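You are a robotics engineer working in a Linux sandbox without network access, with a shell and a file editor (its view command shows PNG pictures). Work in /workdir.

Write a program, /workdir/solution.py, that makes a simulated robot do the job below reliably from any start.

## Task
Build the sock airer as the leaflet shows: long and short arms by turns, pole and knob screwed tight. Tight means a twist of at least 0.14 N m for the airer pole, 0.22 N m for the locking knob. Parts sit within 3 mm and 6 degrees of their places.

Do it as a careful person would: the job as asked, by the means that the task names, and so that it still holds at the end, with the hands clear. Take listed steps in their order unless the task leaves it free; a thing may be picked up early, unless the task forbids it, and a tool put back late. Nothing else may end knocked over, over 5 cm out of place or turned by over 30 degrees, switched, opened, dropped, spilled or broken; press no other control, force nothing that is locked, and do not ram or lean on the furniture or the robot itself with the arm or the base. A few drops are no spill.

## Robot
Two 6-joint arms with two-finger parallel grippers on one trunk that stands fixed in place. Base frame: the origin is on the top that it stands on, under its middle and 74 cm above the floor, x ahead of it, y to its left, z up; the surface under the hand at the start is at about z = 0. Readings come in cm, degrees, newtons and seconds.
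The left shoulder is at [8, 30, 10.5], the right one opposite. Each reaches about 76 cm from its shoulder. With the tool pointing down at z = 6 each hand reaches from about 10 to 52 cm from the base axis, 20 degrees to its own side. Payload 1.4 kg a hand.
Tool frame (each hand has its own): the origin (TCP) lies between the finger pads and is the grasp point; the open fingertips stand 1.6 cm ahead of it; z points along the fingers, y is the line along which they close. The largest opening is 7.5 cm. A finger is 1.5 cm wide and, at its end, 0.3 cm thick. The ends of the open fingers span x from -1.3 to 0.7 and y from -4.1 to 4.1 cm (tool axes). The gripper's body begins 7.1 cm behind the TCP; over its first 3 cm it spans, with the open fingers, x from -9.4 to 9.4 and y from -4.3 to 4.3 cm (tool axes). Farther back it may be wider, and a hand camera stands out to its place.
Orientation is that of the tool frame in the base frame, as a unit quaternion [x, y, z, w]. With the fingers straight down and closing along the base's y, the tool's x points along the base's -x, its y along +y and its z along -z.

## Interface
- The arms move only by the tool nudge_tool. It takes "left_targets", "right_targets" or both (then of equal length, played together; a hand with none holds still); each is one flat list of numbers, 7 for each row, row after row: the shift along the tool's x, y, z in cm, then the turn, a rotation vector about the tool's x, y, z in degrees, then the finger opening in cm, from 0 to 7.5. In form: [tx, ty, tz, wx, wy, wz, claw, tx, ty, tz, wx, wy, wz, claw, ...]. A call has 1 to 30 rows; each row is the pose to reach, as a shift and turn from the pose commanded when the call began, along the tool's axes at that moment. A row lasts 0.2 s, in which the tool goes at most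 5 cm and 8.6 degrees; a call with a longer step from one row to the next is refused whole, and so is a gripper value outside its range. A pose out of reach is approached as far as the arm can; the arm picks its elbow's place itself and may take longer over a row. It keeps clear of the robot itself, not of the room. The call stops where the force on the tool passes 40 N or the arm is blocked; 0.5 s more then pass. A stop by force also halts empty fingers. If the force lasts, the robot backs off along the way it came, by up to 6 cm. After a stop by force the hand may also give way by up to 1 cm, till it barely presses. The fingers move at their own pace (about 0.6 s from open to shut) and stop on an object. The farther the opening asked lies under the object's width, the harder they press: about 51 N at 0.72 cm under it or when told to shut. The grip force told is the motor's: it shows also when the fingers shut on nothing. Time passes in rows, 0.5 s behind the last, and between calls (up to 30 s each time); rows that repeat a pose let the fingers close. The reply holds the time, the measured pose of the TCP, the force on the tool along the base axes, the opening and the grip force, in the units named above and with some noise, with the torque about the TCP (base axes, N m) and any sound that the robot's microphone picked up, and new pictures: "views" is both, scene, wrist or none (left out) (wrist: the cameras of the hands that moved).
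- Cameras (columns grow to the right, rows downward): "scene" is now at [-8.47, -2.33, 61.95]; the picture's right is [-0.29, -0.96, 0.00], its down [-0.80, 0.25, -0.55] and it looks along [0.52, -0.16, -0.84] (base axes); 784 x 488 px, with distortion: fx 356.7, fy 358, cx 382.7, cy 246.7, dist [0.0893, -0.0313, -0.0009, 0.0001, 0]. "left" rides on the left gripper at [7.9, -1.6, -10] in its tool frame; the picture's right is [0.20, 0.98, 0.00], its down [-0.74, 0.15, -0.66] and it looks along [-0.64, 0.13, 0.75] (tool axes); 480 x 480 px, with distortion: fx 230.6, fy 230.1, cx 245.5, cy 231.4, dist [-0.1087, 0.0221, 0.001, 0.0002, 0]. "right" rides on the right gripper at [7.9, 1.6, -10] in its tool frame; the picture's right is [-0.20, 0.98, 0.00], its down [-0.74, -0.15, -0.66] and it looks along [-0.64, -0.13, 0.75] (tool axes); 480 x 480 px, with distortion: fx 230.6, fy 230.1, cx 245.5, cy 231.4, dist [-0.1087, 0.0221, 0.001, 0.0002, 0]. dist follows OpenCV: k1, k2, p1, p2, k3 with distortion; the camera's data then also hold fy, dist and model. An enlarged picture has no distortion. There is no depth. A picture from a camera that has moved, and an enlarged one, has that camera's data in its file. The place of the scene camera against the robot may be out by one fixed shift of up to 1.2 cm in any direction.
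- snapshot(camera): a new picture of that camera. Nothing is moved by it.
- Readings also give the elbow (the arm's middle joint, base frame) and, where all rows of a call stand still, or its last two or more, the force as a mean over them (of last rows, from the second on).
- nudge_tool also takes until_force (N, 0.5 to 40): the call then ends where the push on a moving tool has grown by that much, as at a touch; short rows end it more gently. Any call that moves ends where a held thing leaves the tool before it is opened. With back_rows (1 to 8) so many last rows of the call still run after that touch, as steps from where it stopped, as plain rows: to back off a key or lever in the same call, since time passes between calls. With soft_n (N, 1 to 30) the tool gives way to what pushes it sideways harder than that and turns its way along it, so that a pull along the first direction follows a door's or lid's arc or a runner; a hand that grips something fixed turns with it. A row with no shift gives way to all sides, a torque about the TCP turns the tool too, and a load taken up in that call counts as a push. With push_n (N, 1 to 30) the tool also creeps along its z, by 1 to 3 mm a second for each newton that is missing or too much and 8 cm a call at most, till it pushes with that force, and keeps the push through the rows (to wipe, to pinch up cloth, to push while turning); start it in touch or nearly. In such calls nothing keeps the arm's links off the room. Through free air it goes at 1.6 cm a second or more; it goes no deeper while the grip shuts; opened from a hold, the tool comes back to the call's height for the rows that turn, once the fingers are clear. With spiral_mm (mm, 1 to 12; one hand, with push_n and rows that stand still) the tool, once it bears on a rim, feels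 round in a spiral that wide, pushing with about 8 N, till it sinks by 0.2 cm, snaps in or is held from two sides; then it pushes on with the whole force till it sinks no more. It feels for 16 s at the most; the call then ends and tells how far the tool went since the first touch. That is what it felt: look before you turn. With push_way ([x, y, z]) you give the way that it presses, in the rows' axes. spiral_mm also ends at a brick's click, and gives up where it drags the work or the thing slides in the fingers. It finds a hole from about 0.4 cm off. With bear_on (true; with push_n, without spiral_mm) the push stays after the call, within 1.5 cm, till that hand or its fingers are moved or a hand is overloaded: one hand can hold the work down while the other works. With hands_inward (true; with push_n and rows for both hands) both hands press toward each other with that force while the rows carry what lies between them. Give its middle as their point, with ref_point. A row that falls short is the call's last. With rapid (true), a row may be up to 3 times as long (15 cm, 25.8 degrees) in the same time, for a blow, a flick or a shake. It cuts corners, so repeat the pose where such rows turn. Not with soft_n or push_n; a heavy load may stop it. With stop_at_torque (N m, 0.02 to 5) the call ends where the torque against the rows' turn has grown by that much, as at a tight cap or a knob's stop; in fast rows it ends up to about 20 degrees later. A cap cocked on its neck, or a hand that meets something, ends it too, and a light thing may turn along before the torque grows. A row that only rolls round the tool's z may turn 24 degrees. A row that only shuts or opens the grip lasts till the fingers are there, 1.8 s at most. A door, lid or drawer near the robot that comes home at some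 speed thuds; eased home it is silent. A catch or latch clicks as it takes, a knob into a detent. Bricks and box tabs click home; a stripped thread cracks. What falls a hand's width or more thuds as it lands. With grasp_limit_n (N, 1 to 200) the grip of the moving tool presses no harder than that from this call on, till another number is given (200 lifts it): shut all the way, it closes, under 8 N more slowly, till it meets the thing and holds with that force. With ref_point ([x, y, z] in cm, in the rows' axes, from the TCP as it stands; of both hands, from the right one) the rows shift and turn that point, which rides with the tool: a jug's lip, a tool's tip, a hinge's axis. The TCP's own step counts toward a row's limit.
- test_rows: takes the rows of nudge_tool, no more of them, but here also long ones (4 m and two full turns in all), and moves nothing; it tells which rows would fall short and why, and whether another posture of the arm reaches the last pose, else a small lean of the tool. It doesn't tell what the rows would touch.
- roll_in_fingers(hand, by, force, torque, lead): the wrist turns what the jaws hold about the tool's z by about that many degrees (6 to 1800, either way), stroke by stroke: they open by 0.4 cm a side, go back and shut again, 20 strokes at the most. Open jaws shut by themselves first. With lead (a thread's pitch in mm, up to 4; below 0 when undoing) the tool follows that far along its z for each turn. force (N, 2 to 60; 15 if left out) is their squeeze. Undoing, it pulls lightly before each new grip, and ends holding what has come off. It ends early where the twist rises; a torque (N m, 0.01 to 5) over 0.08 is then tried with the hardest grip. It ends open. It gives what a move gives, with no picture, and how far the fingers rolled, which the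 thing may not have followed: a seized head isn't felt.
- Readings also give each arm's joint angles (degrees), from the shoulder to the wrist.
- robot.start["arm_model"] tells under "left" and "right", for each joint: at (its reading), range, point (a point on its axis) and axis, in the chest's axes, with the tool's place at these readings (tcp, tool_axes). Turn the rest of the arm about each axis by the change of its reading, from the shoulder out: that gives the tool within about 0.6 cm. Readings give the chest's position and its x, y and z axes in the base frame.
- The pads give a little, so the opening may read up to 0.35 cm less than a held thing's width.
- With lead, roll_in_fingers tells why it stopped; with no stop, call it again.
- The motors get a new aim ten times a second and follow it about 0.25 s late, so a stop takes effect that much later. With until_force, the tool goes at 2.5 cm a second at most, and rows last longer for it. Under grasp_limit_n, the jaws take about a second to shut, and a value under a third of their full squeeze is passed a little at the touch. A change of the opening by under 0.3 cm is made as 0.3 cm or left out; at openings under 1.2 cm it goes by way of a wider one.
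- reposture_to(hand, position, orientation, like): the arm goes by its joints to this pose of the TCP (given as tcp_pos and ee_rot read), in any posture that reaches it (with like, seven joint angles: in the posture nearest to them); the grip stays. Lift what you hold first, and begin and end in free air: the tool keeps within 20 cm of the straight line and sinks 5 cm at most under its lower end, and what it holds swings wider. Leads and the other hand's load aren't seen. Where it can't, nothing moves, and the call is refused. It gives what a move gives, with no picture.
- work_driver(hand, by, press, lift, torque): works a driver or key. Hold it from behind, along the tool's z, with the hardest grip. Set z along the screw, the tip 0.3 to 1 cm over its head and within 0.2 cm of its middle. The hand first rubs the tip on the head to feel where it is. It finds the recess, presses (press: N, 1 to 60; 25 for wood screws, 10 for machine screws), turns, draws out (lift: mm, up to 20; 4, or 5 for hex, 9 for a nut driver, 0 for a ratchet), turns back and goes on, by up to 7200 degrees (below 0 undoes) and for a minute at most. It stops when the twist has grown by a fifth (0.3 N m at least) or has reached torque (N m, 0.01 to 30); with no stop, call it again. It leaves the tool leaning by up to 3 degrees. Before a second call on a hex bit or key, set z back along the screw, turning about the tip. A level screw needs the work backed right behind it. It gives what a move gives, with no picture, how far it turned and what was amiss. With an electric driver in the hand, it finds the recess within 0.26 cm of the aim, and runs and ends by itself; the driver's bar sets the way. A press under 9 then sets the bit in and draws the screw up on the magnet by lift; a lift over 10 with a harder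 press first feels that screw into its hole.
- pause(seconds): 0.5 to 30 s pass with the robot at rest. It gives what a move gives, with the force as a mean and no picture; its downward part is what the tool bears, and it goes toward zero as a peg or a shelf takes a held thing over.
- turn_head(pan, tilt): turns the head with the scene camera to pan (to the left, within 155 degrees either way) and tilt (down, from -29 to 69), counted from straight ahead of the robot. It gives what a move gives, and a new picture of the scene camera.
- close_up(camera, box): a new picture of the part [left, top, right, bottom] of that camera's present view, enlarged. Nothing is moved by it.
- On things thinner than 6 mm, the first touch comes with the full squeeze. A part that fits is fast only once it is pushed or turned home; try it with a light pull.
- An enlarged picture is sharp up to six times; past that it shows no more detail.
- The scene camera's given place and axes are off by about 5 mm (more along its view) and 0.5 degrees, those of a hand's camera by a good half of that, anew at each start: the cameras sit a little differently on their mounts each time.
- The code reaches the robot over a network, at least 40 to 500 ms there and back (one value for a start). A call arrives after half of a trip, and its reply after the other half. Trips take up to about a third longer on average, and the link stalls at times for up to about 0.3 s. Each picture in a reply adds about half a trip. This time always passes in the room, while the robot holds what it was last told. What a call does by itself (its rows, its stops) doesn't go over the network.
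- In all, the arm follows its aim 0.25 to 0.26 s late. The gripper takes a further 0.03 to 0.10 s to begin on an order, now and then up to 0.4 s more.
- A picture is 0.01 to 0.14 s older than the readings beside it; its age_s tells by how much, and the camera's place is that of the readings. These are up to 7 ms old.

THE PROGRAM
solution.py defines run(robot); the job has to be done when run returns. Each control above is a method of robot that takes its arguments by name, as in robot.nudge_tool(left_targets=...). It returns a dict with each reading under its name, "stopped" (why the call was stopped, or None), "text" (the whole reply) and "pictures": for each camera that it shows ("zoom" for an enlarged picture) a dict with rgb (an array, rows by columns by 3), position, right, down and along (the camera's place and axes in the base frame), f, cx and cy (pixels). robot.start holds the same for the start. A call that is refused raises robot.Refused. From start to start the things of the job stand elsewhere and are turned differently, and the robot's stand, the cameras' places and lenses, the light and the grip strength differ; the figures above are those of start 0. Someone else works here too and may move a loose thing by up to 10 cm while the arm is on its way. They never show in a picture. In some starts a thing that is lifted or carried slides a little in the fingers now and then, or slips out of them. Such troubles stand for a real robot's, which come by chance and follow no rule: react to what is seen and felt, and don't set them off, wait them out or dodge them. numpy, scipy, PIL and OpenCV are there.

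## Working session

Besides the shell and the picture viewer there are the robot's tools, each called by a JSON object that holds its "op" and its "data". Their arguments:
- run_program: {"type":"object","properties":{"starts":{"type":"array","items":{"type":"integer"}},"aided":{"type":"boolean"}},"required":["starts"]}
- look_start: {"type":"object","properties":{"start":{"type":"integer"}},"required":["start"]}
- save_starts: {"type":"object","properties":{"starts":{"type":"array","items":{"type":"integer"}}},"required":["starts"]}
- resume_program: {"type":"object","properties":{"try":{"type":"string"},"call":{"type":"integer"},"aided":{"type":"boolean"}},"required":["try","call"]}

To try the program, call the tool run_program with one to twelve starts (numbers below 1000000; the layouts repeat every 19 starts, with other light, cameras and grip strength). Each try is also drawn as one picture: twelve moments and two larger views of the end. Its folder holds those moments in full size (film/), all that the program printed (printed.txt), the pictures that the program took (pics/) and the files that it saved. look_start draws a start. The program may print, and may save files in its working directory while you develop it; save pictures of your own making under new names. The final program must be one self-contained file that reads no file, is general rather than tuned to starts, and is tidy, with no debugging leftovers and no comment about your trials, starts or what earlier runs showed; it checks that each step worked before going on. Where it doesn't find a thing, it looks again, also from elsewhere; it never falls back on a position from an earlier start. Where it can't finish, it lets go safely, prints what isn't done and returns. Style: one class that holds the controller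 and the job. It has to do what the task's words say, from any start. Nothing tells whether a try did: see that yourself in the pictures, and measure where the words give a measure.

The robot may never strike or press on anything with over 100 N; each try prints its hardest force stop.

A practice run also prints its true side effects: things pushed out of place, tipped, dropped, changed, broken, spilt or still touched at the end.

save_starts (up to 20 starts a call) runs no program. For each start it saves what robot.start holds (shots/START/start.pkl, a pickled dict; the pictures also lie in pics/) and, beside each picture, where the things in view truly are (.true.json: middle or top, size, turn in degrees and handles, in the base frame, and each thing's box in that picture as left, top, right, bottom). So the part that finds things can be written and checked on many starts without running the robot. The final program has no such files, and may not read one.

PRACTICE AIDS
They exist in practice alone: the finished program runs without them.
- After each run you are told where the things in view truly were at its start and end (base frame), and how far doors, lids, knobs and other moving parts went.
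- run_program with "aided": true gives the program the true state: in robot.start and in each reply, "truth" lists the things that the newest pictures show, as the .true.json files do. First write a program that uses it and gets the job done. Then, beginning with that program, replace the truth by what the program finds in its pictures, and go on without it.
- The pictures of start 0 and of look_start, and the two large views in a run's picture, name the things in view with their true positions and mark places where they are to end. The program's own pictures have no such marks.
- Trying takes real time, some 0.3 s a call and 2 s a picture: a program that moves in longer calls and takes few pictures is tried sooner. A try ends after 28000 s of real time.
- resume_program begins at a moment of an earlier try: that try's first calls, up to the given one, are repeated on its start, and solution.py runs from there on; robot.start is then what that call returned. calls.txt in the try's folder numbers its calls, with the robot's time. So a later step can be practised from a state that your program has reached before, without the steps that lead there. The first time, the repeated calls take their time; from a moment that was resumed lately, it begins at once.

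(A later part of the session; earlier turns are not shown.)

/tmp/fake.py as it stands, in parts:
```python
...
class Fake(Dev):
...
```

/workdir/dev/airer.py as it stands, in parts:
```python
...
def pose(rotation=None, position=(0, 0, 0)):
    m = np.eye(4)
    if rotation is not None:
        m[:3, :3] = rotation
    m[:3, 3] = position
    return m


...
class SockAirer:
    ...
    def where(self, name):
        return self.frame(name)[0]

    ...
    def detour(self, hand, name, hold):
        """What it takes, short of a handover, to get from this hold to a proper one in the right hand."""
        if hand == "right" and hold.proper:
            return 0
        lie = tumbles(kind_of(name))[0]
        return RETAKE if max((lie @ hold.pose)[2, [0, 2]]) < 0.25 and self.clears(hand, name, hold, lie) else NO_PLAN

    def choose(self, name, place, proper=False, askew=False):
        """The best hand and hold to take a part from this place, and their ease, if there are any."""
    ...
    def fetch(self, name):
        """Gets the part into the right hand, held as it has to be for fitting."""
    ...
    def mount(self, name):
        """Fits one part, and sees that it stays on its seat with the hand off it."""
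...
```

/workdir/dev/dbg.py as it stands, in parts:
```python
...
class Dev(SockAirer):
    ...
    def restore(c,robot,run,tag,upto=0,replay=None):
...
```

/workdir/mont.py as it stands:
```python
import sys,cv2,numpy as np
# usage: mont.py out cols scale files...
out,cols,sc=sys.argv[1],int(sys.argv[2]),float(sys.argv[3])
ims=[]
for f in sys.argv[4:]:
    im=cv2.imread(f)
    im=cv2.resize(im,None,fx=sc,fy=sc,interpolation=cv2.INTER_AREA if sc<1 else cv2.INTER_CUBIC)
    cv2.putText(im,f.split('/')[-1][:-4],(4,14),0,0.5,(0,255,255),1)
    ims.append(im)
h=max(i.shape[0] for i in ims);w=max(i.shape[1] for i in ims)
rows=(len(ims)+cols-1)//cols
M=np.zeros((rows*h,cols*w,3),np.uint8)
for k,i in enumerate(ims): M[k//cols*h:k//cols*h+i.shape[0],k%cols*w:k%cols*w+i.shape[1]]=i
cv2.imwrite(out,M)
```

```bash
cd /workdir; cat dev/p2_core.py
```

```text
class SockAirer:
    """The robot's controller and the job."""

    SLACK = sigmas(0.2, 0.2, 0.07, 0.07)

    def __init__(self, robot):
        self.robot = robot
        self.now = robot.start
        self.lenses = dict(robot.start["pictures"])
        self.shapes = make_shapes()
        self.holds = {kind: make_holds(kind) for kind in HANDLING}
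        self.parts = {}
        self.seats = {}
        self.done = set()
        self.refuted = []
        self.slots = {}
        self.x = np.zeros(0)
        self.cov = np.zeros((0, 0))
        self.arms = {}
        for hand in HANDS:
            self.add_arm(hand)
        self.add_state("scene", sigmas(0.5, 0.5, 0.8, 1.0))
        self.first_cov = self.cov.copy()
        self.stances = self.sample_stances()

    # ------------------------------------------------------------ the arms' geometry

    def add_arm(self, hand):
        """Sets up an arm and its errors. These may be large, but nearly cancel at the fingertips straight ahead."""
        model, chest = self.now["arm_model"][hand], np.array(self.now["chest position"])
        arm = self.arms[hand] = SimpleNamespace(
            zero=np.array(model["at"])[JOINTS], limits=np.array(model["range"])[JOINTS],
            points=np.array(model["point"])[JOINTS] + chest, axes=unit(np.array(model["axis"])[JOINTS]),
            tool=pose(Rotation.from_matrix(np.transpose(model["tool_axes"])).as_matrix(), model["tcp"] + chest),
            angles=np.array(AHEAD), read=self.read_pose(hand), grip=OPEN, hold=None, barred=[])
        arm.limits[2, 0] = 20
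        arm.unfolded = self.unfold(hand, arm.tool)
        arm.senses = np.sign(wrap(self.unfold(hand, self.forward(hand, arm.zero + 5)[0]) - arm.unfolded))
        arm.mount = inv(arm.read) @ camera_pose(self.lenses[hand])
        self.add_state(hand + " base", sigmas(0.8, 0.5, 4, 4))
        self.add_state(hand + " joints", np.radians([0.7, 0.7, 1, 3.5, 3, 3]))
        self.add_state(hand + " gains", np.full(6, 0.007))
        self.add_state(hand + " slack", self.SLACK)
        self.add_state(hand + " mount", sigmas(0.3, 0.3, 0.15, 0.25))
        tips = adjoint(inv(self.forward(hand, arm.angles)[0]))[3:] @ self.frame(hand)[1]
        self.cov = self.solve(self.x, tips, np.eye(3) / 0.55 ** 2, np.zeros(3))
        arm.angles = np.array(self.now[hand + "_joint angles"])[JOINTS]

    def read_pose(self, hand):
        return pose(Rotation.from_quat(self.now[hand + "_ee_rot"]).as_matrix(), self.now[hand + "_tcp_pos"])

    def forward(self, hand, angles):
        """The tool's pose at these joint angles, and the joints' points and axes."""
        arm, chain, points, axes = self.arms[hand], np.eye(4), [], []
        for point, axis, angle in zip(arm.points, arm.axes, np.radians(angles - arm.zero)):
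            points.append(apply(chain, point))
            axes.append(chain[:3, :3] @ axis)
            spin = rot(axis * angle)
            chain = chain @ pose(spin, point - spin @ point)
        return chain @ arm.tool, np.array(points), np.array(axes)

    def joint_errors(self, hand, angles):
        return (np.degrees(self.state(hand + " joints"))
                + self.state(hand + " gains") * (angles - self.arms[hand].zero))

    def unfold(self, hand, tools):
        """The joints' angles for tool poses, each but for a constant; NaN where a pose is out of reach.
        Points in the plane of the arm are complex numbers."""
        arm = self.arms[hand]
        base, shoulder, elbow, knuckle = arm.points[:4]
        yaw, roll = apply(inv(arm.tool), arm.points[4:])

        def wrist_of(tool):
            place = tool[..., :3, :] @ [*roll[:2], yaw[2], 1] - base
            outward = unit(place * [1, 1, 0])
            across = np.cross(UP, outward)
            pivot = np.cross(across, tool[..., :3, 2])
            plane = outward + 1j * UP
            return plane, across, pivot, (place * plane).sum(-1), (unit(pivot) * plane).sum(-1)

        plane, _, _, place, facing = wrist_of(arm.tool)
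        shoulder, elbow, knuckle = (np.array([shoulder, elbow, knuckle]) - base) @ plane
        upper, fore, last = abs(elbow - shoulder), abs(knuckle - elbow), (place - knuckle) / facing
        plane, across, pivot, place, facing = wrist_of(tools)
        span = place - last * facing - shoulder
        cosine = (abs(span) ** 2 - upper ** 2 - fore ** 2) / (2 * upper * fore)
        bend = np.arccos(np.where(abs(cosine) < 1, cosine, np.nan))
        rise = np.angle(span) + np.arctan2(fore * np.sin(bend), upper + fore * np.cos(bend))
        x, y, z = np.moveaxis(tools[..., :3, :3], -1, 0)
        return np.degrees(np.stack([
            np.arctan2(plane[..., 1].real, plane[..., 0].real), -rise, bend, rise - bend - np.angle(facing),
            np.arctan2(norm(pivot, axis=-1), (across * z).sum(-1)),
            -np.arctan2((pivot * y).sum(-1), (pivot * x).sum(-1))], -1))

    def inverse(self, hand, goals):
        """Joint readings that truly put the tool at poses, and the degrees left to the nearest limit."""
        arm = self.arms[hand]
        goals = inv(self.base_error(hand)) @ goals @ inv(from_step(self.state(hand + " slack")))
        middle = arm.limits.mean(1)
        angles = middle + wrap((self.unfold(hand, goals) - arm.unfolded) * arm.senses + arm.zero - middle)
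        angles -= self.joint_errors(hand, angles) / (1 + self.state(hand + " gains"))
        room = np.minimum(angles - arm.limits[:, 0], arm.limits[:, 1] - angles).min(-1)
        return np.nan_to_num(angles), np.nan_to_num(room, nan=-90.0)

    def sample_stances(self, count=150000):
        """Random poses between the arms that the left hand can take up."""
        rng = np.random.default_rng(0)
        tools = np.tile(np.eye(4), (count, 1, 1))
        tools[:, :3, :3] = Rotation.random(count, random_state=rng).as_matrix()
        tools[:, :3, 3] = rng.uniform((12, -16, 7), (50, 24, 36), (count, 3))
        return tools[np.minimum(*(self.inverse("left", tools @ shift(z=-back))[1] for back in (0, 8))) > 8]

    def base_error(self, hand):
        base = shift(*self.arms[hand].points[0])
        return base @ from_step(self.state(hand + " base")) @ inv(base)

    def bearing(self, hand, position):
        offset = np.asarray(position)[:2] - self.arms[hand].points[0, :2]
        return np.degrees(np.arctan2(offset[1], offset[0]))

    # ------------------------------------------------------------ the filter

    def add_state(self, name, sigma):
        """Starts a block of six unknowns afresh."""
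        if name not in self.slots:
            self.slots[name] = slice(len(self.x), len(self.x) + 6)
            self.x, self.cov = np.pad(self.x, (0, 6)), np.pad(self.cov, (0, 6))
        at = self.slots[name]
        self.x[at] = self.cov[at] = self.cov[:, at] = 0
        self.loosen(name, sigma)

    def loosen(self, name, sigma, axes=np.eye(4)):
        """Adds doubt to a block; for a part it may be given in other axes that ride on it."""
        at, root = self.slots[name], adjoint(axes) * sigma
        if name in self.parts and not self.parts[name].shape.period:
            root[2] = 0
        self.cov[at, at] += root @ root.T

    def mistrust(self):
        """Puts the calibration in doubt again, as a wrong fit may have spoilt it."""
        errors = slice(len(self.first_cov))
        self.cov[errors, errors] += 0.3 ** 2 * self.first_cov

    def belief(self):
        return self.x.copy(), self.cov.copy(), dict(self.slots), {n: copy(p) for n, p in self.parts.items()}

    def believe(self, belief):
        self.x, self.cov, self.slots, self.parts = belief

    def state(self, name):
        return self.x[self.slots[name]]

    def put(self, name, parent, relative, sigma=np.zeros(6)):
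        """Notes a part as standing free (parent None), in a hand or on another part."""
        self.parts[name] = SimpleNamespace(shape=self.shapes[kind_of(name)], parent=parent, pose=relative)
        self.add_state(name, sigma)

    def forget(self, name):
        """Drops what is known of a part, and of those on it."""
        del self.parts[name]
        self.done.discard(name)
        for other in [other for other, part in self.parts.items() if part.parent == name]:
            self.forget(other)

    def frame(self, name):
        """True pose of a hand, camera or part, and its twist for each unknown."""
        twists = np.zeros((6, len(self.x)))
        if name is None:
            return np.eye(4), twists
        if name in HANDS:
            arm, base = self.arms[name], self.base_error(name)
            tool, points, axes = self.forward(name, arm.angles + self.joint_errors(name, arm.angles))
            joints = adjoint(base) @ np.vstack([axes.T, np.cross(points, axes).T])
            twists[:, self.slots[name + " base"]] = adjoint(base @ shift(*arm.points[0]))
            twists[:, self.slots[name + " joints"]] = joints
            twists[:, self.slots[name + " gains"]] = joints * np.radians(arm.angles - arm.zero)
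            before, own = base @ tool @ inv(self.forward(name, arm.angles)[0]) @ arm.read, name + " slack"
        elif name == "scene camera":
            before, own = camera_pose(self.lenses["scene"]), "scene"
        elif name.endswith(" camera"):
            hand = name.split()[0]
            before, twists = self.frame(hand)
            before, own = before @ self.arms[hand].mount, hand + " mount"
        else:
            before, twists = self.frame(self.parts[name].parent)
            before, own = before @ self.parts[name].pose, name
        result = before @ from_step(self.state(own))
        twists[:, self.slots[own]] = adjoint(result)
        return result, twists

    def where(self, name):
        return self.frame(name)[0]

    def relation(self, name, viewer):
        """A frame as seen from another, and its step (in its own axes) for each unknown."""
        (part, part_twists), (eye, eye_twists) = self.frame(name), self.frame(viewer)
        return inv(eye) @ part, adjoint(inv(part)) @ (part_twists - eye_twists)

    def solve(self, prior, slopes, weight, pull):
        """Kalman step for the evidence exp(pull.s - s.weight.s / 2) on the steps s = slopes (x - self.x)."""
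        gain = self.cov @ slopes.T @ inv(np.eye(len(pull)) + weight @ slopes @ self.cov @ slopes.T)
        self.x = prior + gain @ (pull + weight @ slopes @ (self.x - prior))
        cov = self.cov - gain @ weight @ slopes @ self.cov
        return (cov + cov.T) / 2

    def screens(self, camera, name):
        """What may hide the part from the camera."""
        back = inv(self.where(camera + " camera"))
        found = [(gripper_solids(self.now[h + "_opening"]), back @ self.where(h)) for h in HANDS]
        shape = self.parts[name].shape
        target = apply(back @ self.where(name), shape.middle)
        for other, part in self.parts.items():
            frame = back @ self.where(other)
            middle = apply(frame, part.shape.middle)
            nearest = target * np.clip(middle @ target / (target @ target), 0, 1)
            if other != name and norm(middle - nearest) < part.shape.radius + shape.radius:
                found.append((part.shape.solids, frame))
        return found

    def edges_of(self, name, camera, picture):
        seen_from = self.relation(name, camera + " camera")[0]
        return contour(self.parts[name].shape, seen_from, picture, self.screens(camera, name))

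    def lock_on(self, camera, picture, names):
        """Coarse search, part by part, for a start of the fine fit."""
        cov = self.cov
        for name in names:
            shape = self.parts[name].shape
            seen_from, slopes = self.relation(name, camera + " camera")
            spread = slopes @ self.cov @ slopes.T
            points, tangents = self.edges_of(name, camera, picture)
            if len(points) < 25:
                continue
            sway = outline_pixels(points, tangents, seen_from, picture)[2]
            if np.percentile(((sway @ spread) * sway).sum(1), 80) < 1.5 ** 2:
                continue
            step, merit = search_pose(points, tangents, seen_from, spread, picture)
            if shape.period == 45 and spread[2, 2] > np.radians(8) ** 2:
                screens = self.screens(camera, name)
                narrow = np.diag([1, 1, np.radians(5) / np.sqrt(spread[2, 2]), 1, 1, 1])
                for yaw in (-18, -9, 0, 9, 18):
                    start = seen_from @ turn("z", yaw)
                    back = adjoint(turn("z", -yaw)) @ narrow
                    edges = contour(shape, start, picture, screens)
                    other, better = search_pose(*edges, start, back @ spread @ back.T, picture)
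                    if better > merit:
                        step, merit = to_step(turn("z", yaw) @ from_step(other)), better
            weight = sway.T @ sway * 3 / len(sway)
            self.cov = self.solve(self.x, slopes, weight, weight @ step)
        self.cov = cov

    def fit(self, camera, picture, names, need=0.4):
        """Fits the parts to a picture. The first must match well enough, or nothing is changed.
        Gives the share of each part's edges that was found."""
        prior, image = self.x.copy(), picture["rgb"].astype(np.float32)
        self.lock_on(camera, picture, names)
        shares, cov, edges = dict.fromkeys(names, 0.0), self.cov, {}
        for lap, reach in enumerate((7, 5, 4, 4, 3, 3)):
            if lap in (0, 3):
                edges = {n: self.edges_of(n, camera, picture) for n in names
                         if lap == 0 or shares[n] > 0.6 * need}
                edges = {n: e for n, e in edges.items() if len(e[0]) >= 25}
            if names[0] not in edges:
                break
            slopes, weight, pull = [], np.zeros((6 * len(edges),) * 2), []
            for k, (name, (points, tangents)) in enumerate(edges.items()):
                seen_from, slope = self.relation(name, camera + " camera")
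                pixels, normals, sway = outline_pixels(points, tangents, seen_from, picture)
                offsets, found = find_edges(image, pixels, normals, reach)
                blur = 0.4 ** 2 + (0.008 * norm(sway[:, 3:], axis=1)) ** 2
                trust = found / (1 + offsets ** 2 / (blur + (reach / 5) ** 2)) / blur * min(0.25, 40 / len(points))
                shares[name] = rarity(normals) @ (found & (np.abs(offsets) < 0.6 + np.sqrt(blur)))
                weight[6 * k:6 * k + 6, 6 * k:6 * k + 6] = sway.T @ (trust[:, None] * sway)
                pull.append(sway.T @ (trust * offsets))
                slopes.append(slope)
            cov = self.solve(prior, np.vstack(slopes), weight, np.concatenate(pull))
        change = self.x - prior
        surprise = np.sqrt(change @ np.linalg.solve(self.cov + 1e-12 * np.eye(len(change)), change))
        self.note(camera, picture, shares, surprise)
        if names[0] not in edges or shares[names[0]] < need or surprise > 7 + len(edges):
            self.x = prior
            return {}
        self.cov = cov
        for name, part in self.parts.items():
            part.pose = part.pose @ from_step(self.state(name))
            self.x[self.slots[name]] = 0
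        return {n: s for n, s in shares.items() if s >= need}

    def note(self, *what):
        pass

    def enlarge(self, camera, points, margin):
        """An enlarged picture round these points, or None where they are out of view."""
        lens = self.lenses[camera]
        local = apply(inv(self.where(camera + " camera")), np.atleast_2d(points))
        pixels = project(lens, local)
        size = np.array(lens["rgb"].shape[1::-1])
        pad = lens["f"] * margin / np.maximum(local[:, 2:], 3)
        low, high = np.maximum((pixels - pad).min(0), 0), np.minimum((pixels + pad).max(0), size)
        if (high - low).min() < 12:
            return None
        half = np.maximum(high - low, size / 6) / 2
        middle = np.clip((low + high) / 2, half, size - half)
        window = [int(round(v)) for v in np.r_[middle - half, middle + half]]
        picture = self.robot.close_up(camera=camera, box=window)["pictures"]["zoom"]
        if camera in HANDS:
            self.arms[camera].read = camera_pose(picture) @ inv(self.arms[camera].mount)
        return picture

    def look(self, camera, names, points=None, margin=1.0, need=0.4):
        """Fits the parts to an enlarged picture of the points, or else of the whole first part."""
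        if points is None:
            points = apply(self.where(names[0]), self.parts[names[0]].shape.edges[::20, :3])
        picture = self.enlarge(camera, points, margin)
        return {} if picture is None else self.fit(camera, picture, names, need)

    # ------------------------------------------------------------ moving

    def take_readings(self, reply):
        self.now = reply
        for hand, arm in self.arms.items():
            angles = np.array(reply[hand + "_joint angles"])[JOINTS]
            travel = norm(angles - arm.angles)
            arm.angles, arm.read = angles, self.read_pose(hand)
            if travel > 0.15:
                keep, at = np.exp(-0.01 - travel / 50), self.slots[hand + " slack"]
                self.x[at] *= keep
                self.cov[at] *= keep
                self.cov[:, at] *= keep
                self.loosen(hand + " slack", self.SLACK * np.sqrt(1 - keep ** 2))

    def play(self, hand, postures, grip=None, **options):
        """Takes the arm through these joint readings, a row each. Tells whether a rise of the torque ended it."""
        arm = self.arms[hand]
        arm.grip = arm.grip if grip is None else grip
        start, reads = arm.read, [self.forward(hand, angles)[0] for angles in postures]
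        for first in range(0, len(reads), 30):
            steps = [to_step(inv(start) @ read) for read in reads[first:first + 30]]
            targets = [round(float(v), 4) for step in steps for v in (*step[3:], *np.degrees(step[:3]), arm.grip)]
            start = reads[first + len(steps) - 1]
            self.take_readings(self.robot.nudge_tool(**{hand + "_targets": targets}, **options))
            if self.now["stopped"]:
                if "torque" in self.now["stopped"] and "stop_at_torque" in options:
                    return True
                raise Setback(f"the {hand} arm was {self.now['stopped']}")
            if "out of reach" in self.now["text"] and norm((arm.read - start)[:3, 3]) > 1:
                arm.barred.append(postures[-1])
                raise Setback(f"the {hand} arm fell short")
        return False

    @staticmethod
    def pace(poses, speed, spin):
        """Places along a path (in counts of its legs) that lie a row apart, with a soft start and end."""
        steps = [to_step(inv(a) @ b) for a, b in zip(poses, poses[1:])]
        marks = np.cumsum([0] + [max(norm(s[3:]) / speed, np.degrees(norm(s[:3])) / spin, 1e-6) for s in steps])
        count = int(np.ceil(marks[-1] + (1.4 if marks[-1] > 0.6 else 0)))
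        strides = np.minimum(1, 0.4 * np.minimum(np.arange(1, count + 1), np.arange(count, 0, -1)))
        return np.interp(np.cumsum(strides) / strides.sum() * marks[-1], marks, np.arange(len(poses)))

    def move(self, hand, *goals, speed=2.0, spin=7.5, **options):
        """Takes the tool straight through true poses; speed and spin are for a row."""
        poses, rows = [self.where(hand), *goals], []
        for place in self.pace(poses, speed, spin):
            leg = min(int(place), len(goals) - 1)
            rows.append(between(poses[leg], poses[leg + 1], place - leg))
        postures, room = self.inverse(hand, np.array(rows))
        if room.min() < -2:
            raise Setback(f"the {hand} hand can't reach that far")
        return self.play(hand, postures, **options)

    def held(self, hand):
        return next((name for name, part in self.parts.items() if part.parent == hand), None)

    def gripper(self, hand, opening):
        return gripper_spheres(opening, self.arms[hand].mount[:3, 3])

    def body(self, hand, angles, opening, ignore=()):
        """Spheres round the gripper and what it holds, and then round the arm down to its base."""
        tool, points, axes = self.forward(hand, angles + self.joint_errors(hand, angles))
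        near, outward = self.gripper(hand, opening), axes[4] * np.sign(axes[4] @ (points[4] - points[3]))
        if self.held(hand) not in (None, *ignore):
            part = self.parts[self.held(hand)]
            near = np.vstack([near, np.c_[apply(part.pose, part.shape.cloud[:60]), np.full(60, 0.3)]])
        return placed(self.base_error(hand), np.vstack([
            placed(tool, near), [*points[4] + 2.5 * outward, 3.4], [*points[4], 3.2],
            np.linspace([*points[3], 4.2], [*points[2], 4.6], 6),
            np.linspace([*points[2], 4.6], [*points[1], 4.6], 8), [*points[0], 5.5],
            [[points[0, 0], points[0, 1] + y, 0, 6] for y in (-6, 0, 6)]]))

    def gauge(self, hand, ignore=(), parked=False):
        """A function of a posture: the gaps from its spheres to all things, and to the bench.
        The other arm counts where it is, or where it will be once it is parked."""
        clouds = [apply(self.where(name), part.shape.cloud) for name, part in self.parts.items()
                  if name not in ignore and part.parent not in HANDS]
        things, other, robot = cKDTree(np.vstack([[0, 0, 0], *clouds]), balanced_tree=False), OTHER[hand], POST
        if other not in ignore:
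            posture = self.inverse(other, tool_pose(*PARKS[other], 20))[0] if parked else self.arms[other].angles
            robot = np.vstack([POST, self.body(other, posture, self.now[other + "_opening"], ignore) + [0, 0, 0, 1.5]])

        def gaps(angles, opening):
            spheres = self.body(hand, angles, opening, ignore)
            at, radii = spheres[:, :3], spheres[:, 3]
            near = np.min([things.query(at, distance_upper_bound=7.5)[0] - radii,
                           (BENCH[1] - at[:, :2]).min(1) - radii, clearance(spheres, robot) - 1.8], 0)
            near[:-LINKS] = np.minimum(near[:-LINKS], clearance(spheres[:-LINKS], spheres[-STUMP:]))
            return np.array([near, at[:, 2] - radii])
        return gaps

    def route(self, hand, end, opening):
        """Joint readings along a short, clear way to end. Only near its ends does the hand come close to things."""
        start, gaps, limits = self.arms[hand].angles, self.gauge(hand), self.arms[hand].limits
        ends = np.array([gaps(start, opening), gaps(end, opening)]) - 0.25
        growth = np.r_[np.full(ends.shape[-1] - LINKS, 0.05), np.zeros(LINKS)]
        rng = np.random.default_rng(len(self.arms[hand].barred))

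        def free(angles):
            need = ends + norm([start, end] - angles, axis=1)[:, None, None] * growth
            return (gaps(angles, opening) >= np.minimum(need.min(0), margin)).all()

        def advance(tree, target):
            way = min(tree, key=lambda way: norm(way[-1] - target))
            line = np.linspace(way[-1], target, int(norm(target - way[-1]) / 2.5) + 2)[1:]
            tree.append(way + list(takewhile(free, line)))
            return tree[-1]

        for margin, lap in product((2.8, 1.2, 0.1), range(500)):
            if lap == 0:
                trees = [[start]], [[end]]
            stray = rng.normal(size=6) * [15, 16, 20, 25, 15, 20] + [0, -8, -14, 0, 0, 0]
            target = np.clip(start + rng.uniform() * (end - start) + (lap / 100) ** 0.4 * stray, *(limits + [4, -4]).T)
            way = advance(trees[lap % 2], target)
            rest = advance(trees[1 - lap % 2], way[-1])
            if norm(rest[-1] - way[-1]) < 1e-6:
                break
        else:
            raise Setback(f"there is no clear way for the {hand} hand")
        path = np.array(way + rest[-2::-1])[::-1 if lap % 2 else 1]
        for _ in range(160 if lap else 0):
            first, last = np.sort(rng.integers(len(path), size=2))
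            piece = path[first:last + 1]
            tauter = piece + (np.linspace(piece[0], piece[-1], len(piece)) - piece) * (rng.uniform(size=6) < 0.7)
            if all(map(free, rng.permutation(tauter[1:-1]))):
                piece[:] = tauter
        return path

    def travel(self, hand, goal, grip=None):
        """Takes the tool to a true pose round whatever is in the way."""
        end, room = self.inverse(hand, goal)
        if room < 0:
            raise Setback(f"the {hand} hand can't reach that far")
        if grip is not None and abs(grip - self.arms[hand].grip) > 0.3:
            self.set_grip(hand, grip)
        path = self.route(hand, end, self.now[hand + "_opening"])
        places = self.pace([self.forward(hand, angles)[0] for angles in path], 3.2, 7.0)
        self.play(hand, np.transpose([np.interp(places, np.arange(len(path)), joint) for joint in path.T]))

    def set_grip(self, hand, opening, force=None):
        self.arms[hand].grip = opening
        options = {} if force is None else {"grasp_limit_n": force}
        self.take_readings(self.robot.nudge_tool(**{hand + "_targets": [0, 0, 0, 0, 0, 0, opening]}, **options))
        return self.now[hand + "_opening"]
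```

```bash
cd /workdir; cat dev/p3_find.py
```

```text
    # ------------------------------------------------------------ finding things

    def park(self, hand):
        """Takes an arm out of the way and out of the scene camera's view."""
        if norm(self.where(hand)[:3, 3] - PARKS[hand][0]) > 4:
            self.travel(hand, tool_pose(*PARKS[hand], 20))

    def face(self, pan=-16, tilt=55):
        """Turns the head. Tells whether it had to move."""
        if norm(np.subtract(self.now["head pan, tilt"], (pan, tilt))) < 1:
            return False
        self.take_readings(self.robot.turn_head(pan=pan, tilt=tilt))
        self.loosen("scene", sigmas(0.3, 0.3, 0.3, 0.3))
        self.lenses["scene"] = self.now["pictures"]["scene"]
        return True

    def snapshot(self, camera):
        return self.robot.snapshot(camera=camera)["pictures"][camera]

    def outlooks(self):
        """Pictures of the bench from ever more places: the head's camera first, then the hands'."""
        for hand in HANDS:
            self.park(hand)
        for head in ((-16, 55), (-55, 55), (20, 60)):
            yield "scene", self.lenses["scene"] if self.face(*head) else self.snapshot("scene")
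        self.face(-45, 58)
        for hand, position, yaw in OUTLOOKS:
            with suppress(Setback):
                self.park(OTHER[hand])
                self.travel(hand, tool_pose(position, yaw, 5))
            yield hand, self.snapshot(hand)
            if hand == "right":
                yield "scene", self.snapshot("scene")

    def covered(self, camera, picture, colour):
        """Which pixels show the robot, the leaflet or a known part of this colour."""
        mask = np.zeros(picture["rgb"].shape[:2], np.uint8)
        back = inv(self.where(camera + " camera"))
        spheres = np.vstack([self.body(h, self.arms[h].angles, self.now[h + "_opening"]) for h in HANDS] + [POST])
        clouds = [(spheres[:, :3], spheres[:, 3] + 0.6)]
        clouds += [(apply(self.where(name), part.shape.cloud), 0.45) for name, part in self.parts.items()
                   if part.shape.colour in (colour, "paper") or colour == "paper"]
        for points, radii in clouds:
            local = apply(back, points)
            sizes = picture["f"] * radii / np.maximum(local[:, 2], 1)
            ahead = local[:, 2] > 4 + radii
            for pixel, size in zip(project(picture, local[ahead]).astype(int).tolist(), sizes[ahead]):
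                cv2.circle(mask, pixel, int(size + 1), 1, -1)
        return mask > 0

    def rests(self, kind, fallen):
        """The ways a thing may lie: its pose, its turns about the vertical, and the doubt in a sighting of it.
        A fallen part may also be propped on something, or have stayed on top of the airer."""
        shape = self.shapes[kind]
        if kind == "leaflet":
            return [(shift(), range(-45, 46, 4), sigmas(0.3, 4, 1.5, 0.1))]
        if kind in ARM_LENGTH:
            rests = [(shift(-shape.middle[0], 0, RACK_TOP), range(0, 360, 6), sigmas(0.3, 4, 1, 0.03))]
        else:
            boarded = kind in ("pole", "knob")
            rests = [(shift(z=0.5 * boarded), [0], sigmas(0.05, 13, 2.5 if kind == "pole" else 1, 0.02 + boarded / 2))]
        for lie in tumbles(kind) if fallen and kind in HANDLING else ():
            step = 6 if shape.radius > 5 else 20 if abs(lie[2, 2]) < 0.9 else 360
            yaws, spin = range(0, 360, step), min(0.6 * step, 13)
            rests.append((laid(shape, lie), yaws, sigmas(0.5, spin, 0.7, 0.03)))
            for level in (2.2, 20.0) if "hub" in self.done else (2.2,):
                rests.append((shift(z=level) @ laid(shape, lie), yaws, sigmas(11, 1.5 * spin, 0.6, 1.8)))
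        return rests

    def sightings(self, kind, fallen, camera, picture, maps):
        """Poses, the likeliest first, at which the picture's colours suggest a part of this kind."""
        shape, near = self.shapes[kind], cv2.dilate(maps["own"], np.ones((5, 5)))
        around = 0.3 * (maps["wood"] - 1) - 0.7 * maps[shape.colour]
        back = inv(self.where(camera + " camera"))
        pitch = 1.0 if kind in ("foot", "leaflet") else 0.4
        grid = np.stack(np.meshgrid(*map(np.arange, *BENCH, (pitch, pitch)), [0.0]), -1).reshape(-1, 3)
        found = []
        for number, (rest, yaws, sigma) in enumerate(self.rests(kind, fallen)):
            middle = apply(rest, shape.sketch[:CORE]).mean(0)
            places = grid if middle[2] < 18 else grid[norm(grid - self.where("foot")[:3, 3], axis=1) < 11]
            places = places[sample(near, project(picture, apply(back, places + UP * middle[2]))) > 0.6]
            for yaw in yaws if len(places) else ():
                lie = turn("z", yaw) @ shift(*-middle[:2]) @ rest
                sketches = apply(back, places)[:, None] + apply(lie, shape.sketch) @ back[:3, :3].T
                scores = likeness(picture, maps["own"], around, sketches)
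                for _ in range(4):
                    best = scores.argmax()
                    found.append(SimpleNamespace(
                        score=scores[best], rest=number, yaw=yaw, sigma=sigma, pose=shift(*places[best]) @ lie,
                        ray=unit(apply(back, places[best] + UP * middle[2]))))
                    scores[norm(places - places[best], axis=1) < 3] = -1
        return sorted((guess for guess in found if guess.score > 0.2), key=lambda guess: -guess.score)

    def tint(self, name, camera, picture, colours):
        """The mean of a map of the picture over a part."""
        core = apply(self.relation(name, camera + " camera")[0], self.parts[name].shape.sketch[:CORE])
        return sample(colours, project(picture, core)).mean()

    def coloured(self, name, camera):
        """Looks whether a part's own colour shows where it is thought to be."""
        picture = self.snapshot(camera)
        return self.tint(name, camera, picture, colour_maps(picture["rgb"])[self.parts[name].shape.colour]) > 0.6

    def ends(self, name):
        return apply(self.where(name), np.outer([0, 2], self.parts[name].shape.middle))

    def refute(self, name):
        """Forgets a part, so that it is not taken to lie just so again."""
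        self.refuted.append(self.ends(name))
        self.forget(name)

    def evidence(self, name, camera, picture, share):
        """How much speaks for a fit: many matching edges, at a place above the bench that no like part takes up."""
        shape, place = self.parts[name].shape, self.where(name)
        twins = [apply(self.where(n), shape.cloud) for n, p in self.parts.items() if p.shape is shape and n != name]
        taken = twins and np.mean(cdist(apply(place, shape.sketch[:CORE]), np.vstack(twins)).min(1) < 0.4) > 0.4
        if taken or lowest(shape, place) < -1.2:
            return 0
        return max(share - 0.38, 0) * len(self.edges_of(name, camera, picture)[0])

    def turn_over(self, name, camera, picture, share):
        """Tries whether a part matches the picture better in another attitude. Gives its best match."""
        most = self.evidence(name, camera, picture, share)
        for lap in range(3):
            part, best = self.parts[name], None
            centre = shift(part.shape.middle[0], 0, part.shape.sketch[:CORE, 2].mean())
            for spin in turnovers(kind_of(name)) if lap == 0 or share < SURE else ():
                before = self.belief()
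                self.put(name, part.parent, part.pose @ centre @ spin @ inv(centre))
                eye = apply(inv(centre), self.relation(camera + " camera", name)[0][:3, 3])
                self.loosen(name, [0.2, 0.12, 0.12, 0.9, 0.9, 0.9], centre)
                self.loosen(name, sigmas(0, 0, 0, norm(eye) / 30), centre @ pointing((0, 0, 0), eye))
                match = self.fit(camera, picture, [name]).get(name, 0)
                evidence = self.evidence(name, camera, picture, match)
                if evidence > 1.1 * most:
                    most, share, best = evidence, match, self.belief()
                self.believe(before)
            if best is None:
                break
            self.believe(best)
        return share

    def weigh(self, name, guess, camera, zoom, picture, own):
        """Fits a guess to an enlarged picture. Gives the evidence for it, the belief that follows, and its match."""
        before, evidence = self.belief(), 0.0
        self.put(name, None, guess.pose)
        middle, propped = apply(guess.pose, self.parts[name].shape.middle), guess.sigma[5] > 1
        axes = pointing(middle, middle - self.where(camera + " camera")[:3, 3] if propped else UP)
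        self.loosen(name, guess.sigma, inv(guess.pose) @ axes)
        self.loosen(name, sigmas(0, 13 * (self.parts[name].shape.period == 45), 0, 0))
        share = self.fit(camera, zoom, [name], need=0.55).get(name, 0)
        if share and all(norm(self.ends(name) - ends, axis=1).max() > 1.2 for ends in self.refuted):
            evidence = (self.evidence(name, camera, zoom, share) * (0.88 if propped else 1)
                        * np.clip(4 * self.tint(name, camera, picture, own) - 1.4, 0, 1))
        after = self.belief()
        self.believe(before)
        return evidence, after, share

    def identify(self, name, fallen, camera, picture):
        """Checks the likeliest sightings by a close look each. Tells whether the part was found."""
        shape, maps = self.shapes[kind_of(name)], colour_maps(picture["rgb"])
        own = maps["own"] = maps[shape.colour] * ~self.covered(camera, picture, shape.colour)
        if fallen:
            own *= bench_map(maps["wood"])
        found = self.sightings(kind_of(name), fallen, camera, picture, maps)
        for _ in range(4):
            if not found:
                break
            first, guesses, others = found[0], [], []
            distance = norm(apply(first.pose, shape.middle) - self.where(camera + " camera")[:3, 3])
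            for guess in found:
                if norm(guess.ray - first.ray) * distance > 2.5:
                    others.append(guess)
                elif guess.score > first.score - 0.3 and all(
                        guess.rest != other.rest or abs(wrap(guess.yaw - other.yaw)) > 30 for other in guesses):
                    guesses.append(guess)
            found = others
            zoom = self.enlarge(camera, apply(first.pose, shape.sketch), 1 + 1.5 * first.sigma[3])
            trials = [self.weigh(name, guess, camera, zoom, picture, own) for guess in guesses[:24] if zoom]
            evidence, belief, share = max(trials, key=lambda trial: trial[0], default=(0, None, 0))
            if evidence:
                self.believe(belief)
                if fallen:
                    self.turn_over(name, camera, zoom, share)
                    self.loosen(name, sigmas(3, 3, 0.3, 0.3), shift(*shape.middle))
                return True
        return False

    def take_stock(self, camera):
        """Looks once, from where the camera is, for all parts that are missing."""
        picture = self.snapshot(camera)
        for name in ORDER:
            if name not in self.parts:
                self.identify(name, True, camera, picture)

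    def find(self, wanted, others=(), fallen=True):
        """Looks for a thing till it is found, and for the others on the way."""
        for camera, picture in self.outlooks():
            for name in (wanted, *others):
                if name not in self.parts:
                    self.identify(name, fallen, camera, picture)
            if wanted in self.parts:
                break
        self.face()
        if wanted not in self.parts:
            self.refuted.clear()
            raise Setback(f"the {wanted} is nowhere to be seen")

    def survey(self):
        """Finds the parts as they are laid out, and notes the fixtures that they stand on."""
        self.find("foot", ["leaflet", "pole", "hub", "cover", *ARMS, "knob"], fallen=False)
        for kind in ARM_LENGTH:
            arms = [self.where(name) for name in ARMS if kind in name and name in self.parts]
            if arms:
                middle = np.mean(arms, 0)
                self.put("rack " + kind, None, upright((*middle[:2, 3], 0), heading(middle)))
        if "pole" in self.parts and "rack short" in self.parts:
            under = upright((*self.where("pole")[:2, 3], 0), heading(self.where("rack short")))
            self.put("board", None, under @ shift(y=7.5))
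        self.take_stock("scene")

    def spot(self, name, camera, doubts, need=0.55):
        """Looks at a known part, allowing for ever greater doubts till it matches well. Gives its match, or 0.
        The doubts are in the axes of the pads that hold it, of its seat, or of the bench."""
        part, best, belief = self.parts[name], 0, self.belief()
        axes = np.eye(4) if part.parent else pointing(part.shape.middle, self.where(name)[2, :3])
        for sigma in doubts:
            before = self.belief()
            self.loosen(name, sigma, self.pads(part.parent, name) if part.parent in HANDS else axes)
            shares = self.look(camera, [name], margin=1.5 + 1.5 * sigma[3] + 9 * sigma[0], need=max(need, best + 0.06))
            if shares:
                best, belief = shares[name], self.belief()
            self.believe(before)
            if best > 0.8:
                break
        self.believe(belief)
        return best

    def recognise(self, name, camera, doubts):
        """Looks at a part that may have tumbled. Tells whether it is there, in whatever attitude."""
        share = self.spot(name, camera, doubts, need=SEEN)
        if share < (SURE if camera == "scene" else 0.75):
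            before = self.belief()
            picture = self.enlarge(camera, apply(self.where(name), self.parts[name].shape.sketch), 4)
            match = self.turn_over(name, camera, picture, share) if picture else 0
            if match > 0.7 or match > 0.55 and camera in HANDS and self.coloured(name, camera):
                return True
            self.believe(before)
        return share > 0

    def read_hub(self):
        """Sees by the blue arms on it how the hub is turned."""
        arms = [name for name in self.mounted() if name in ARMS]
        picture, hub = self.snapshot("scene"), self.where("hub")
        maps, back = colour_maps(picture["rgb"]), inv(self.where("scene camera"))
        yaws, scores = np.arange(-180, 180, 2), 0
        for name in arms:
            shape = self.parts[name].shape
            sketches = [apply(back @ hub @ turn("z", yaw) @ self.seats[name], shape.sketch) for yaw in yaws]
            scores += likeness(picture, maps[shape.colour], -0.7 * maps[shape.colour], np.array(sketches))
        self.parts["hub"].pose = self.parts["hub"].pose @ turn("z", yaws[np.argmax(scores - np.abs(yaws) / 900)])
        self.loosen("hub", sigmas(0.5, 2.5, 0.02, 0.01))
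        self.look("scene", ["hub", "pole", *arms], margin=4)
```

```bash
cd /workdir; sed -n 1,75p dev/p1_geometry.py; grep -n "^def \|^class " dev/p1_geometry.py; awk '/^def make_holds/,/^def slanted/' dev/p1_geometry.py
```

```text
"""Builds the sock airer: pole, hub, four long arms, four short arms, cover and knob.

The parts are found by fitting models of their edges to enlarged pictures. One Kalman filter
holds the poses of all parts and the errors of the arms and cameras, so every look also
calibrates the robot. Lengths are in cm; angles are in degrees unless they are rotation vectors.
"""
from contextlib import suppress
from copy import copy
from itertools import islice, product, takewhile
from types import SimpleNamespace

import cv2
import numpy as np
from numpy.linalg import inv, norm
from scipy.spatial import ConvexHull, cKDTree
from scipy.spatial.distance import cdist
from scipy.spatial.transform import Rotation

HANDS = ("left", "right")
OTHER = {"left": "right", "right": "left"}
JOINTS = [0, 1, 3, 4, 5, 6]
AHEAD = [0.0, 25.0, 73.0, 82.0, 90.0, 0.0]
UP = np.array([0.0, 0.0, 1.0])
OPEN = 7.5
CORE = 48
# The shares of its edges at which a part counts as seen, and as seen beyond doubt.
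SEEN, SURE = 0.62, 0.85

# The bench (x and y) within its walls, and spheres (x, y, z, radius) round the head's post.
BENCH = np.array([[-12.0, -92.0], [70.0, 46.0]])
POST = np.vstack([[0, 0, 0, 6], np.linspace([0, 0, 4, 4], [-16, 0, 56, 4], 12), [-12, 0, 62, 9]])
# Where the hands wait, and where they go to look for something: position and heading.
PARKS = {"left": ((33, 37, 19), 10), "right": ((-10, -66, 17), -114)}
OUTLOOKS = [("right", (36, -52, 14), 35), ("left", (42, 14, 13), -60),
            ("right", (14, -58, 14), -20), ("left", (22, 10, 13), -50)]
# How many of an arm's spheres, the last ones, stand for its links, and how many of those for its lower end.
LINKS, STUMP = 20, 12

# Heights on the parts, from each part's underside.
FOOT_BOSS, FOOT_TOP = 3.4, 4.56
POLE_SHOULDER, POLE_NECK, POLE_TOP = 13.0, 17.64, 18.84
HUB_SILL, HUB_TOP = 2.15, 3.14
COVER_FLANGE, COVER_TOP = 0.31, 1.22
KNOB_TOP = 3.1
# An arm's origin is the top of its root end; x runs along it.
ARM_BAR, ARM_TAB, ARM_WIDTH = 1.185, 3.08, 0.862
ARM_LENGTH = {"long": 14.185, "short": 10.75}
ARM_ROOT = 1.26
RACK_TOP = 4.2


def handling(point, depth, width, gape, tilts, base, seat, rim, clear, aside, tip=(0, 0, 0)):
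    """The pads take a part round point, depth ahead of the TCP, opened to gape and at one of the tilts.
    It sits on its base at the height seat. Its tip meets the rim of its place this far over the seat,
    and is brought there at the height clear, the hand turned by aside from its line of reach."""
    return SimpleNamespace(**locals())


ARM = handling((4.8, 0, -0.6), 0.6, 0.88, 2.6, (30, 35), "hub", HUB_SILL + ARM_BAR, 2.885, 4.5, 32,
               tip=(0.39, 0, -ARM_TAB))
HANDLING = {
    "pole": handling((0, 0, 12.0), 0.0, 2.5, 6.5, (35,), "foot", FOOT_BOSS, 1.16, 3.5, 50),
    "hub": handling((0, 0, 1.7), 0.7, 5.75, OPEN, (35, 30, 40), "pole", POLE_SHOULDER, 4.64, 7.0, -13),
    "long": ARM,
    "short": ARM,
    "cover": handling((0, 0, 1.38), 0.9, 3.0, 4.5, (35, 30, 40), "pole", 16.45, 1.19, 3.6, -13),
    "knob": handling((0, 0, 2.25), 0.9, 3.35, 6.0, (40, 36), "pole", 17.68, 1.16, 2.4, 40),
}
# Other ways to hold the round parts: height of the pads, depth, width, least and greatest tilt from above.
SPARE_HOLDS = {
    "pole": [(height, 0.9, 2.5, 50, 130) for height in (1.5, 5.0, 8.5, 12.0)],
    "hub": [(1.6, 0.7, 5.75, 0, 180)],
    "cover": [(1.38, 0.9, 3.0, 0, 40), (0.15, 1.0, 5.78, 140, 180)],
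    "knob": [(2.25, 0.9, 3.35, 0, 130), (0.65, 1.1, 2.18, 130, 180)],
}
52:def handling(point, depth, width, gape, tilts, base, seat, rim, clear, aside, tip=(0, 0, 0)):
86:def unit(v):
90:def rot(vector):
94:def pose(rotation=None, position=(0, 0, 0)):
102:def shift(x=0.0, y=0.0, z=0.0):
106:def turn(axis, degrees):
110:def from_step(step):
115:def to_step(m):
119:def apply(m, points):
123:def adjoint(m):
128:def heading(m):
132:def lean(m):
136:def wrap(angle, period=360.0):
140:def upright(position, yaw=0.0):
144:def pointing(position, direction):
149:def tool_pose(position, yaw, tilt):
154:def tool_yaw(m):
158:def arc(start, axis, degrees, rise=0.0):
165:def between(a, b, t):
177:def hull(points):
181:def box(x, y, z):
185:def circle(count):
190:def loft(outline, profile):
207:def lathe(*profile):
211:def rounded(radius, z, fillet):
216:def part_of(piece, low=-np.inf, high=np.inf):
221:def bore(radius, length):
228:def underside(outline):
232:def make_shape(pieces, colour, fillet=0.0, period=0):
249:def prism(outline, width):
256:def slab(x, z, width):
260:def hub_shape():
279:def arm_shape(length, colour):
288:def make_shapes():
317:def gripper_solids(opening):
325:def gripper_spheres(opening, camera):
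336:def placed(m, spheres):
340:def clearance(some, others):
345:def make_holds(kind):
372:def slanted(hold, place):
383:def lowest(shape, m):
387:def laid(shape, lie):
392:def tumbles(kind):
402:def turnovers(kind):
413:def camera_pose(picture):
418:def project(picture, points):
431:def hidden(planes, eye, points):
441:def contour(shape, seen_from, picture, screens=()):
470:def outline_pixels(points, tangents, seen_from, picture):
481:def rarity(normals):
487:def find_edges(image, pixels, normals, reach):
505:def edge_distances(rgb):
516:def search_pose(points, tangents, seen_from, spread, picture):
551:def colour_maps(rgb):
566:def bench_map(wood):
574:def sample(image, pixels):
580:def likeness(picture, inside, around, sketches):
591:def kind_of(name):
595:def sigmas(tilt, yaw, across, height):
600:class Setback(Exception):
def make_holds(kind):
    """All ways to hold a part, each with the tool's pose on it. From a proper one it can be fitted."""
    how, holds = HANDLING[kind], []

    def add(pads, depth, width, gape, cost, proper=False):
        tool = pads @ shift(z=-depth)
        holds.append(SimpleNamespace(pose=tool, approach=tool, depth=depth, width=width, gape=gape,
                                     cost=cost, proper=proper))

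    for (rank, tilt), along in product(enumerate(how.tilts), (0, 0.8) if kind in ARM_LENGTH else (0,)):
        for yaw in range(0, 360, 360 if kind in ARM_LENGTH else 45 if kind == "hub" else 15):
            add(shift(along) @ tool_pose(how.point, yaw, tilt), how.depth, how.width, how.gape, rank / 10 + along, True)
    for height, depth, width, least, most in SPARE_HOLDS.get(kind, ()):
        for tilt, yaw in product({*range(least, most + 1, 10)}, range(0, 360, 15)):
            for sign in (1, -1) if tilt % 180 else (1,):
                add(tool_pose((0, 0, height), yaw, sign * tilt), depth, width, min(width + 1.7, OPEN),
                    0.2 * (sign < 0))
    if kind in ARM_LENGTH:
        stations = [x for x in (2.0, 4.4, 6.5, 8.2, 9.0, 12.0) if x < ARM_LENGTH[kind] - 1.7]
        for x, roll, yaw, tilt in product(stations, range(0, 360, 90), (0, 180), (-30, -15, 0, 15, 30, 42)):
            width, thickness = (ARM_BAR, ARM_WIDTH) if roll % 180 else (ARM_WIDTH, ARM_BAR)
            add(shift(x, 0, -ARM_BAR / 2) @ turn("x", roll) @ tool_pose((0, 0, 0), yaw, tilt),
                1.72 - thickness / 2 + 0.5 * np.tan(np.radians(abs(tilt))), width, width + 1.8,
                abs(tilt) / 100 + abs(x - 6.5) / 30)
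    return holds


def slanted(hold, place):
```

```bash
cd /workdir; sed -n 76,84p dev/p1_geometry.py; cat > /tmp/c1.py <<'E'
import sys,time; sys.path.insert(0,'/tmp')
from fake import *
import airer
s=Fake.restore(None,'042_start187','knob'); s.verbose=True; s.cur='knob'
t=time.time(); c=s.choose('knob',s.where('knob')); print(c.hand,c.ease,c.hold.pose.round(2),s.detour(c.hand,'knob',c.hold),time.time()-t)
try: s.fetch('knob')
except Exception as e: print('EXC',repr(e))
print(time.time()-t)
E
timeout 300 python /tmp/c1.py 2>&1 | tail -20
```

```text
# What it costs to set a part down and take it anew, to hand it over, and to have no plan for a better hold.
RETAKE, HANDOVER, NO_PLAN = 3, 5, 12
# Pitch in cm, and the twist in N m that counts as tight.
THREADS = {"pole": (0.125, 0.14), "knob": (0.1, 0.22)}
ARMS = [f"{kind} {k}" for kind in ("long", "short") for k in range(1, 5)]
ORDER = ["pole", "hub", *ARMS, "cover", "knob"]


# ---------------------------------------------------------------- poses
right 1.0022062414205906 [[-0.74  0.26  0.62 -0.56]
 [ 0.2   0.97 -0.17  0.15]
 [-0.64  0.   -0.77  2.94]
 [ 0.    0.    0.    1.  ]] 0 0.15964508056640625
0.16119790077209473
```

```bash
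cd /workdir; grep -n -A26 "pick short 3 right from None mid \[ 22.3" runs/042_start183/dev.txt | cut -c1-210
```

```text
283:-- pick short 3 right from None mid [ 22.3 -54.2   3. ] lean 0 low 1.1 x [ 1.  0. -0.] hold [ 4.5  0.  -0.1] tilt 30 proper 
284-[364] fit right x3.3 short3:0.94 sur 2.8
285-[366] fit right x2.8 short3:0.90 sur 3.0
286-[368] at short 3 right dev [0.03 0.07 0.09] [-0.4 -0.   0. ] sd 0.07 F[-2.6, 3.0, 0.1] Tz 0.07 o2.62 g0.1 
287-[369] shut short 3 right dev [0.09 0.01 0.05] [-0.  -0.   0.1] sd 0.07 F[-1.1, 3.8, 0.5] Tz 0.02 o0.81 g44.6 
288-[371] fit right x2.5 short3:0.83 sur 1.7
289-[371] held short 3 right dev [ 0.05 -0.    0.14] [0.4 0.5 0.1] sd 0.05 F[0.7, 0.1, -2.3] Tz -0.04 o0.81 g44.2 
290-[373] fit right x2.5 short3:0.90 sur 1.7
291-[373] held short 3 right dev [ 0.05 -0.01  0.16] [0.1 0.7 0.3] sd 0.05 F[3.1, -0.1, 4.1] Tz 0.04 o0.81 g44.5 
292-[374] fit right x1.5 short3:0.89 hub:0.88 pole:0.68 long1:0.84 long2:0.87 long3:0.97 long4:0.96 short1:0.93 short2:0.88 sur 3.3
293-[374] watch short 3 off [-0.16  0.04  4.72] [-0.9 -0.7  0.6] sd 0.03 F[3.1, -0.1, 4.1] Tz 0.04 o0.81 g44.5 
294-[377] fit right x1.6 short3:0.82 hub:0.87 pole:0.63 long1:0.83 long2:0.91 long3:0.97 long4:0.94 short1:0.95 short2:0.93 sur 3.8
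295-[377] fit scene x6.1 short3:0.87 hub:0.83 pole:0.72 long1:0.89 long2:1.00 long3:0.90 long4:0.90 short1:0.92 short2:0.98 sur 4.6
296-[377] watch short 3 off [-0.09  0.14  3.49] [ 0.3  1.  -0.2] sd 0.01 F[2.7, 0.9, 2.2] Tz 0.01 o0.81 g44.8 
297-[383] crept short 3 off [0.03 0.   2.99] [-0.  -0.4 -0. ] sd 0.04 F[2.2, 0.4, 3.5] Tz -0.03 o0.81 g44.1 
298-[386] fit right x1.7 short3:0.88 hub:0.87 pole:0.69 long1:0.91 long2:0.92 long3:0.94 long4:0.96 short1:0.96 short2:0.91 sur 4.4
299-[386] fit scene x6.0 short3:0.91 hub:0.83 pole:0.76 long1:0.93 long2:0.99 long3:0.97 long4:0.79 short1:0.92 short2:0.92 sur 4.3
300-[386] watch short 3 off [ 0.2  -0.01  2.18] [-0.1 -0.5 -0.2] sd 0.01 F[1.8, 0.3, 3.5] Tz -0.03 o0.81 g44.4 
301-[389] fit right x1.7 short3:0.35 hub:0.84 pole:0.78 long1:0.85 long2:0.92 long3:0.97 long4:0.98 short1:1.00 short2:0.90 sur 6.2
302-[389] fit scene x6.0 short3:0.10 hub:0.81 pole:0.74 long1:0.86 long2:0.99 long3:0.95 long4:0.82 short1:0.99 short2:0.66 sur 3.3
303-[389] fit right x1.7 short3:0.45 hub:0.84 pole:0.76 long1:0.86 long2:0.92 long3:0.97 long4:0.98 short1:1.00 short2:0.90 sur 5.8
304-[389] fit scene x6.0 short3:0.27 hub:0.15 pole:0.13 long1:0.30 long2:0.68 long3:0.22 long4:0.45 short1:0.21 short2:0.19 sur 5.1
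305-[389] watch short 3 off [ 0.86 -0.09  0.32] [-0.5 -3.2  1.2] sd 0.07 F[1.9, 1.9, 6.2] Tz -0.08 o0.81 g34.9 
306-[392] fit right x1.9 short3:0.27 hub:0.89 pole:0.77 long1:0.80 long2:0.89 long3:0.99 long4:0.91 short1:0.98 short2:0.85 sur 6.1
307-[392] fit scene x6.1 short3:0.25 hub:0.16 pole:0.30 long1:0.50 long2:0.52 long3:0.23 long4:0.32 short1:0.22 short2:0.51 sur 9.5
308-[392] fit right x1.9 short3:0.36 hub:0.88 pole:0.75 long1:0.82 long2:0.94 long3:1.00 long4:0.91 short1:0.98 short2:0.85 sur 5.8
309-[392] fit scene x6.1 short3:0.31 hub:0.15 pole:0.21 long1:0.24 long2:0.71 long3:0.30 long4:0.27 short1:0.21 short2:0.20 sur 8.9
```

```bash
cd /workdir; ls runs/042_start183/ov | grep -E "^038[4-9]|^039[0-2]"; python mont.py /tmp/m.png 3 0.8 runs/042_start183/ov/0386.jpg runs/042_start183/ov/0389.jpg runs/042_start183/ov/0389_1.jpg; cat > /tmp/c1.py <<'E'
import sys,time; sys.path.insert(0,'/tmp')
from fake import *
import airer
s=Fake.restore(None,'042_start187','cover'); s.verbose=True; s.mount('cover'); s.cur='knob'
t=time.time(); c=s.choose('knob',s.where('knob')); print(c.hand,c.ease,c.hold.pose.round(2),s.detour(c.hand,'knob',c.hold),time.time()-t)
try: s.fetch('knob')
except Exception as e: print('EXC',repr(e))
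print(time.time()-t)
E
timeout 300 python /tmp/c1.py 2>&1 | tail -20
```

```text
0386.jpg
0386_1.jpg
0389.jpg
0389_1.jpg
0389_2.jpg
0389_3.jpg
0392.jpg
0392_1.jpg
0392_2.jpg
0392_3.jpg
-- pick cover right from None mid [ 43.8 -13.4   0.6] lean 0 low -0.1 x [1. 0. 0.] hold [-0.3  0.4  2.1] tilt 35 proper 
cover: 2.7s rows 87/34 room 10 top 26 | right 0.9928476425601989 [[ 0.75  0.5   0.43 -0.39]
 [ 0.43 -0.87  0.25 -0.23]
 [ 0.5   0.   -0.87  3.03]
 [ 0.    0.    0.    1.  ]] 12 1.5367555618286133
-- pick knob right from None mid [ 39.9 -40.1   1.6] lean 0 low 0.1 x [ 0.96  0.29 -0.  ] hold [-0.4 -0.2  3. ] tilt 30  
-- stand right knob False
-- put_away right knob
replay done
```

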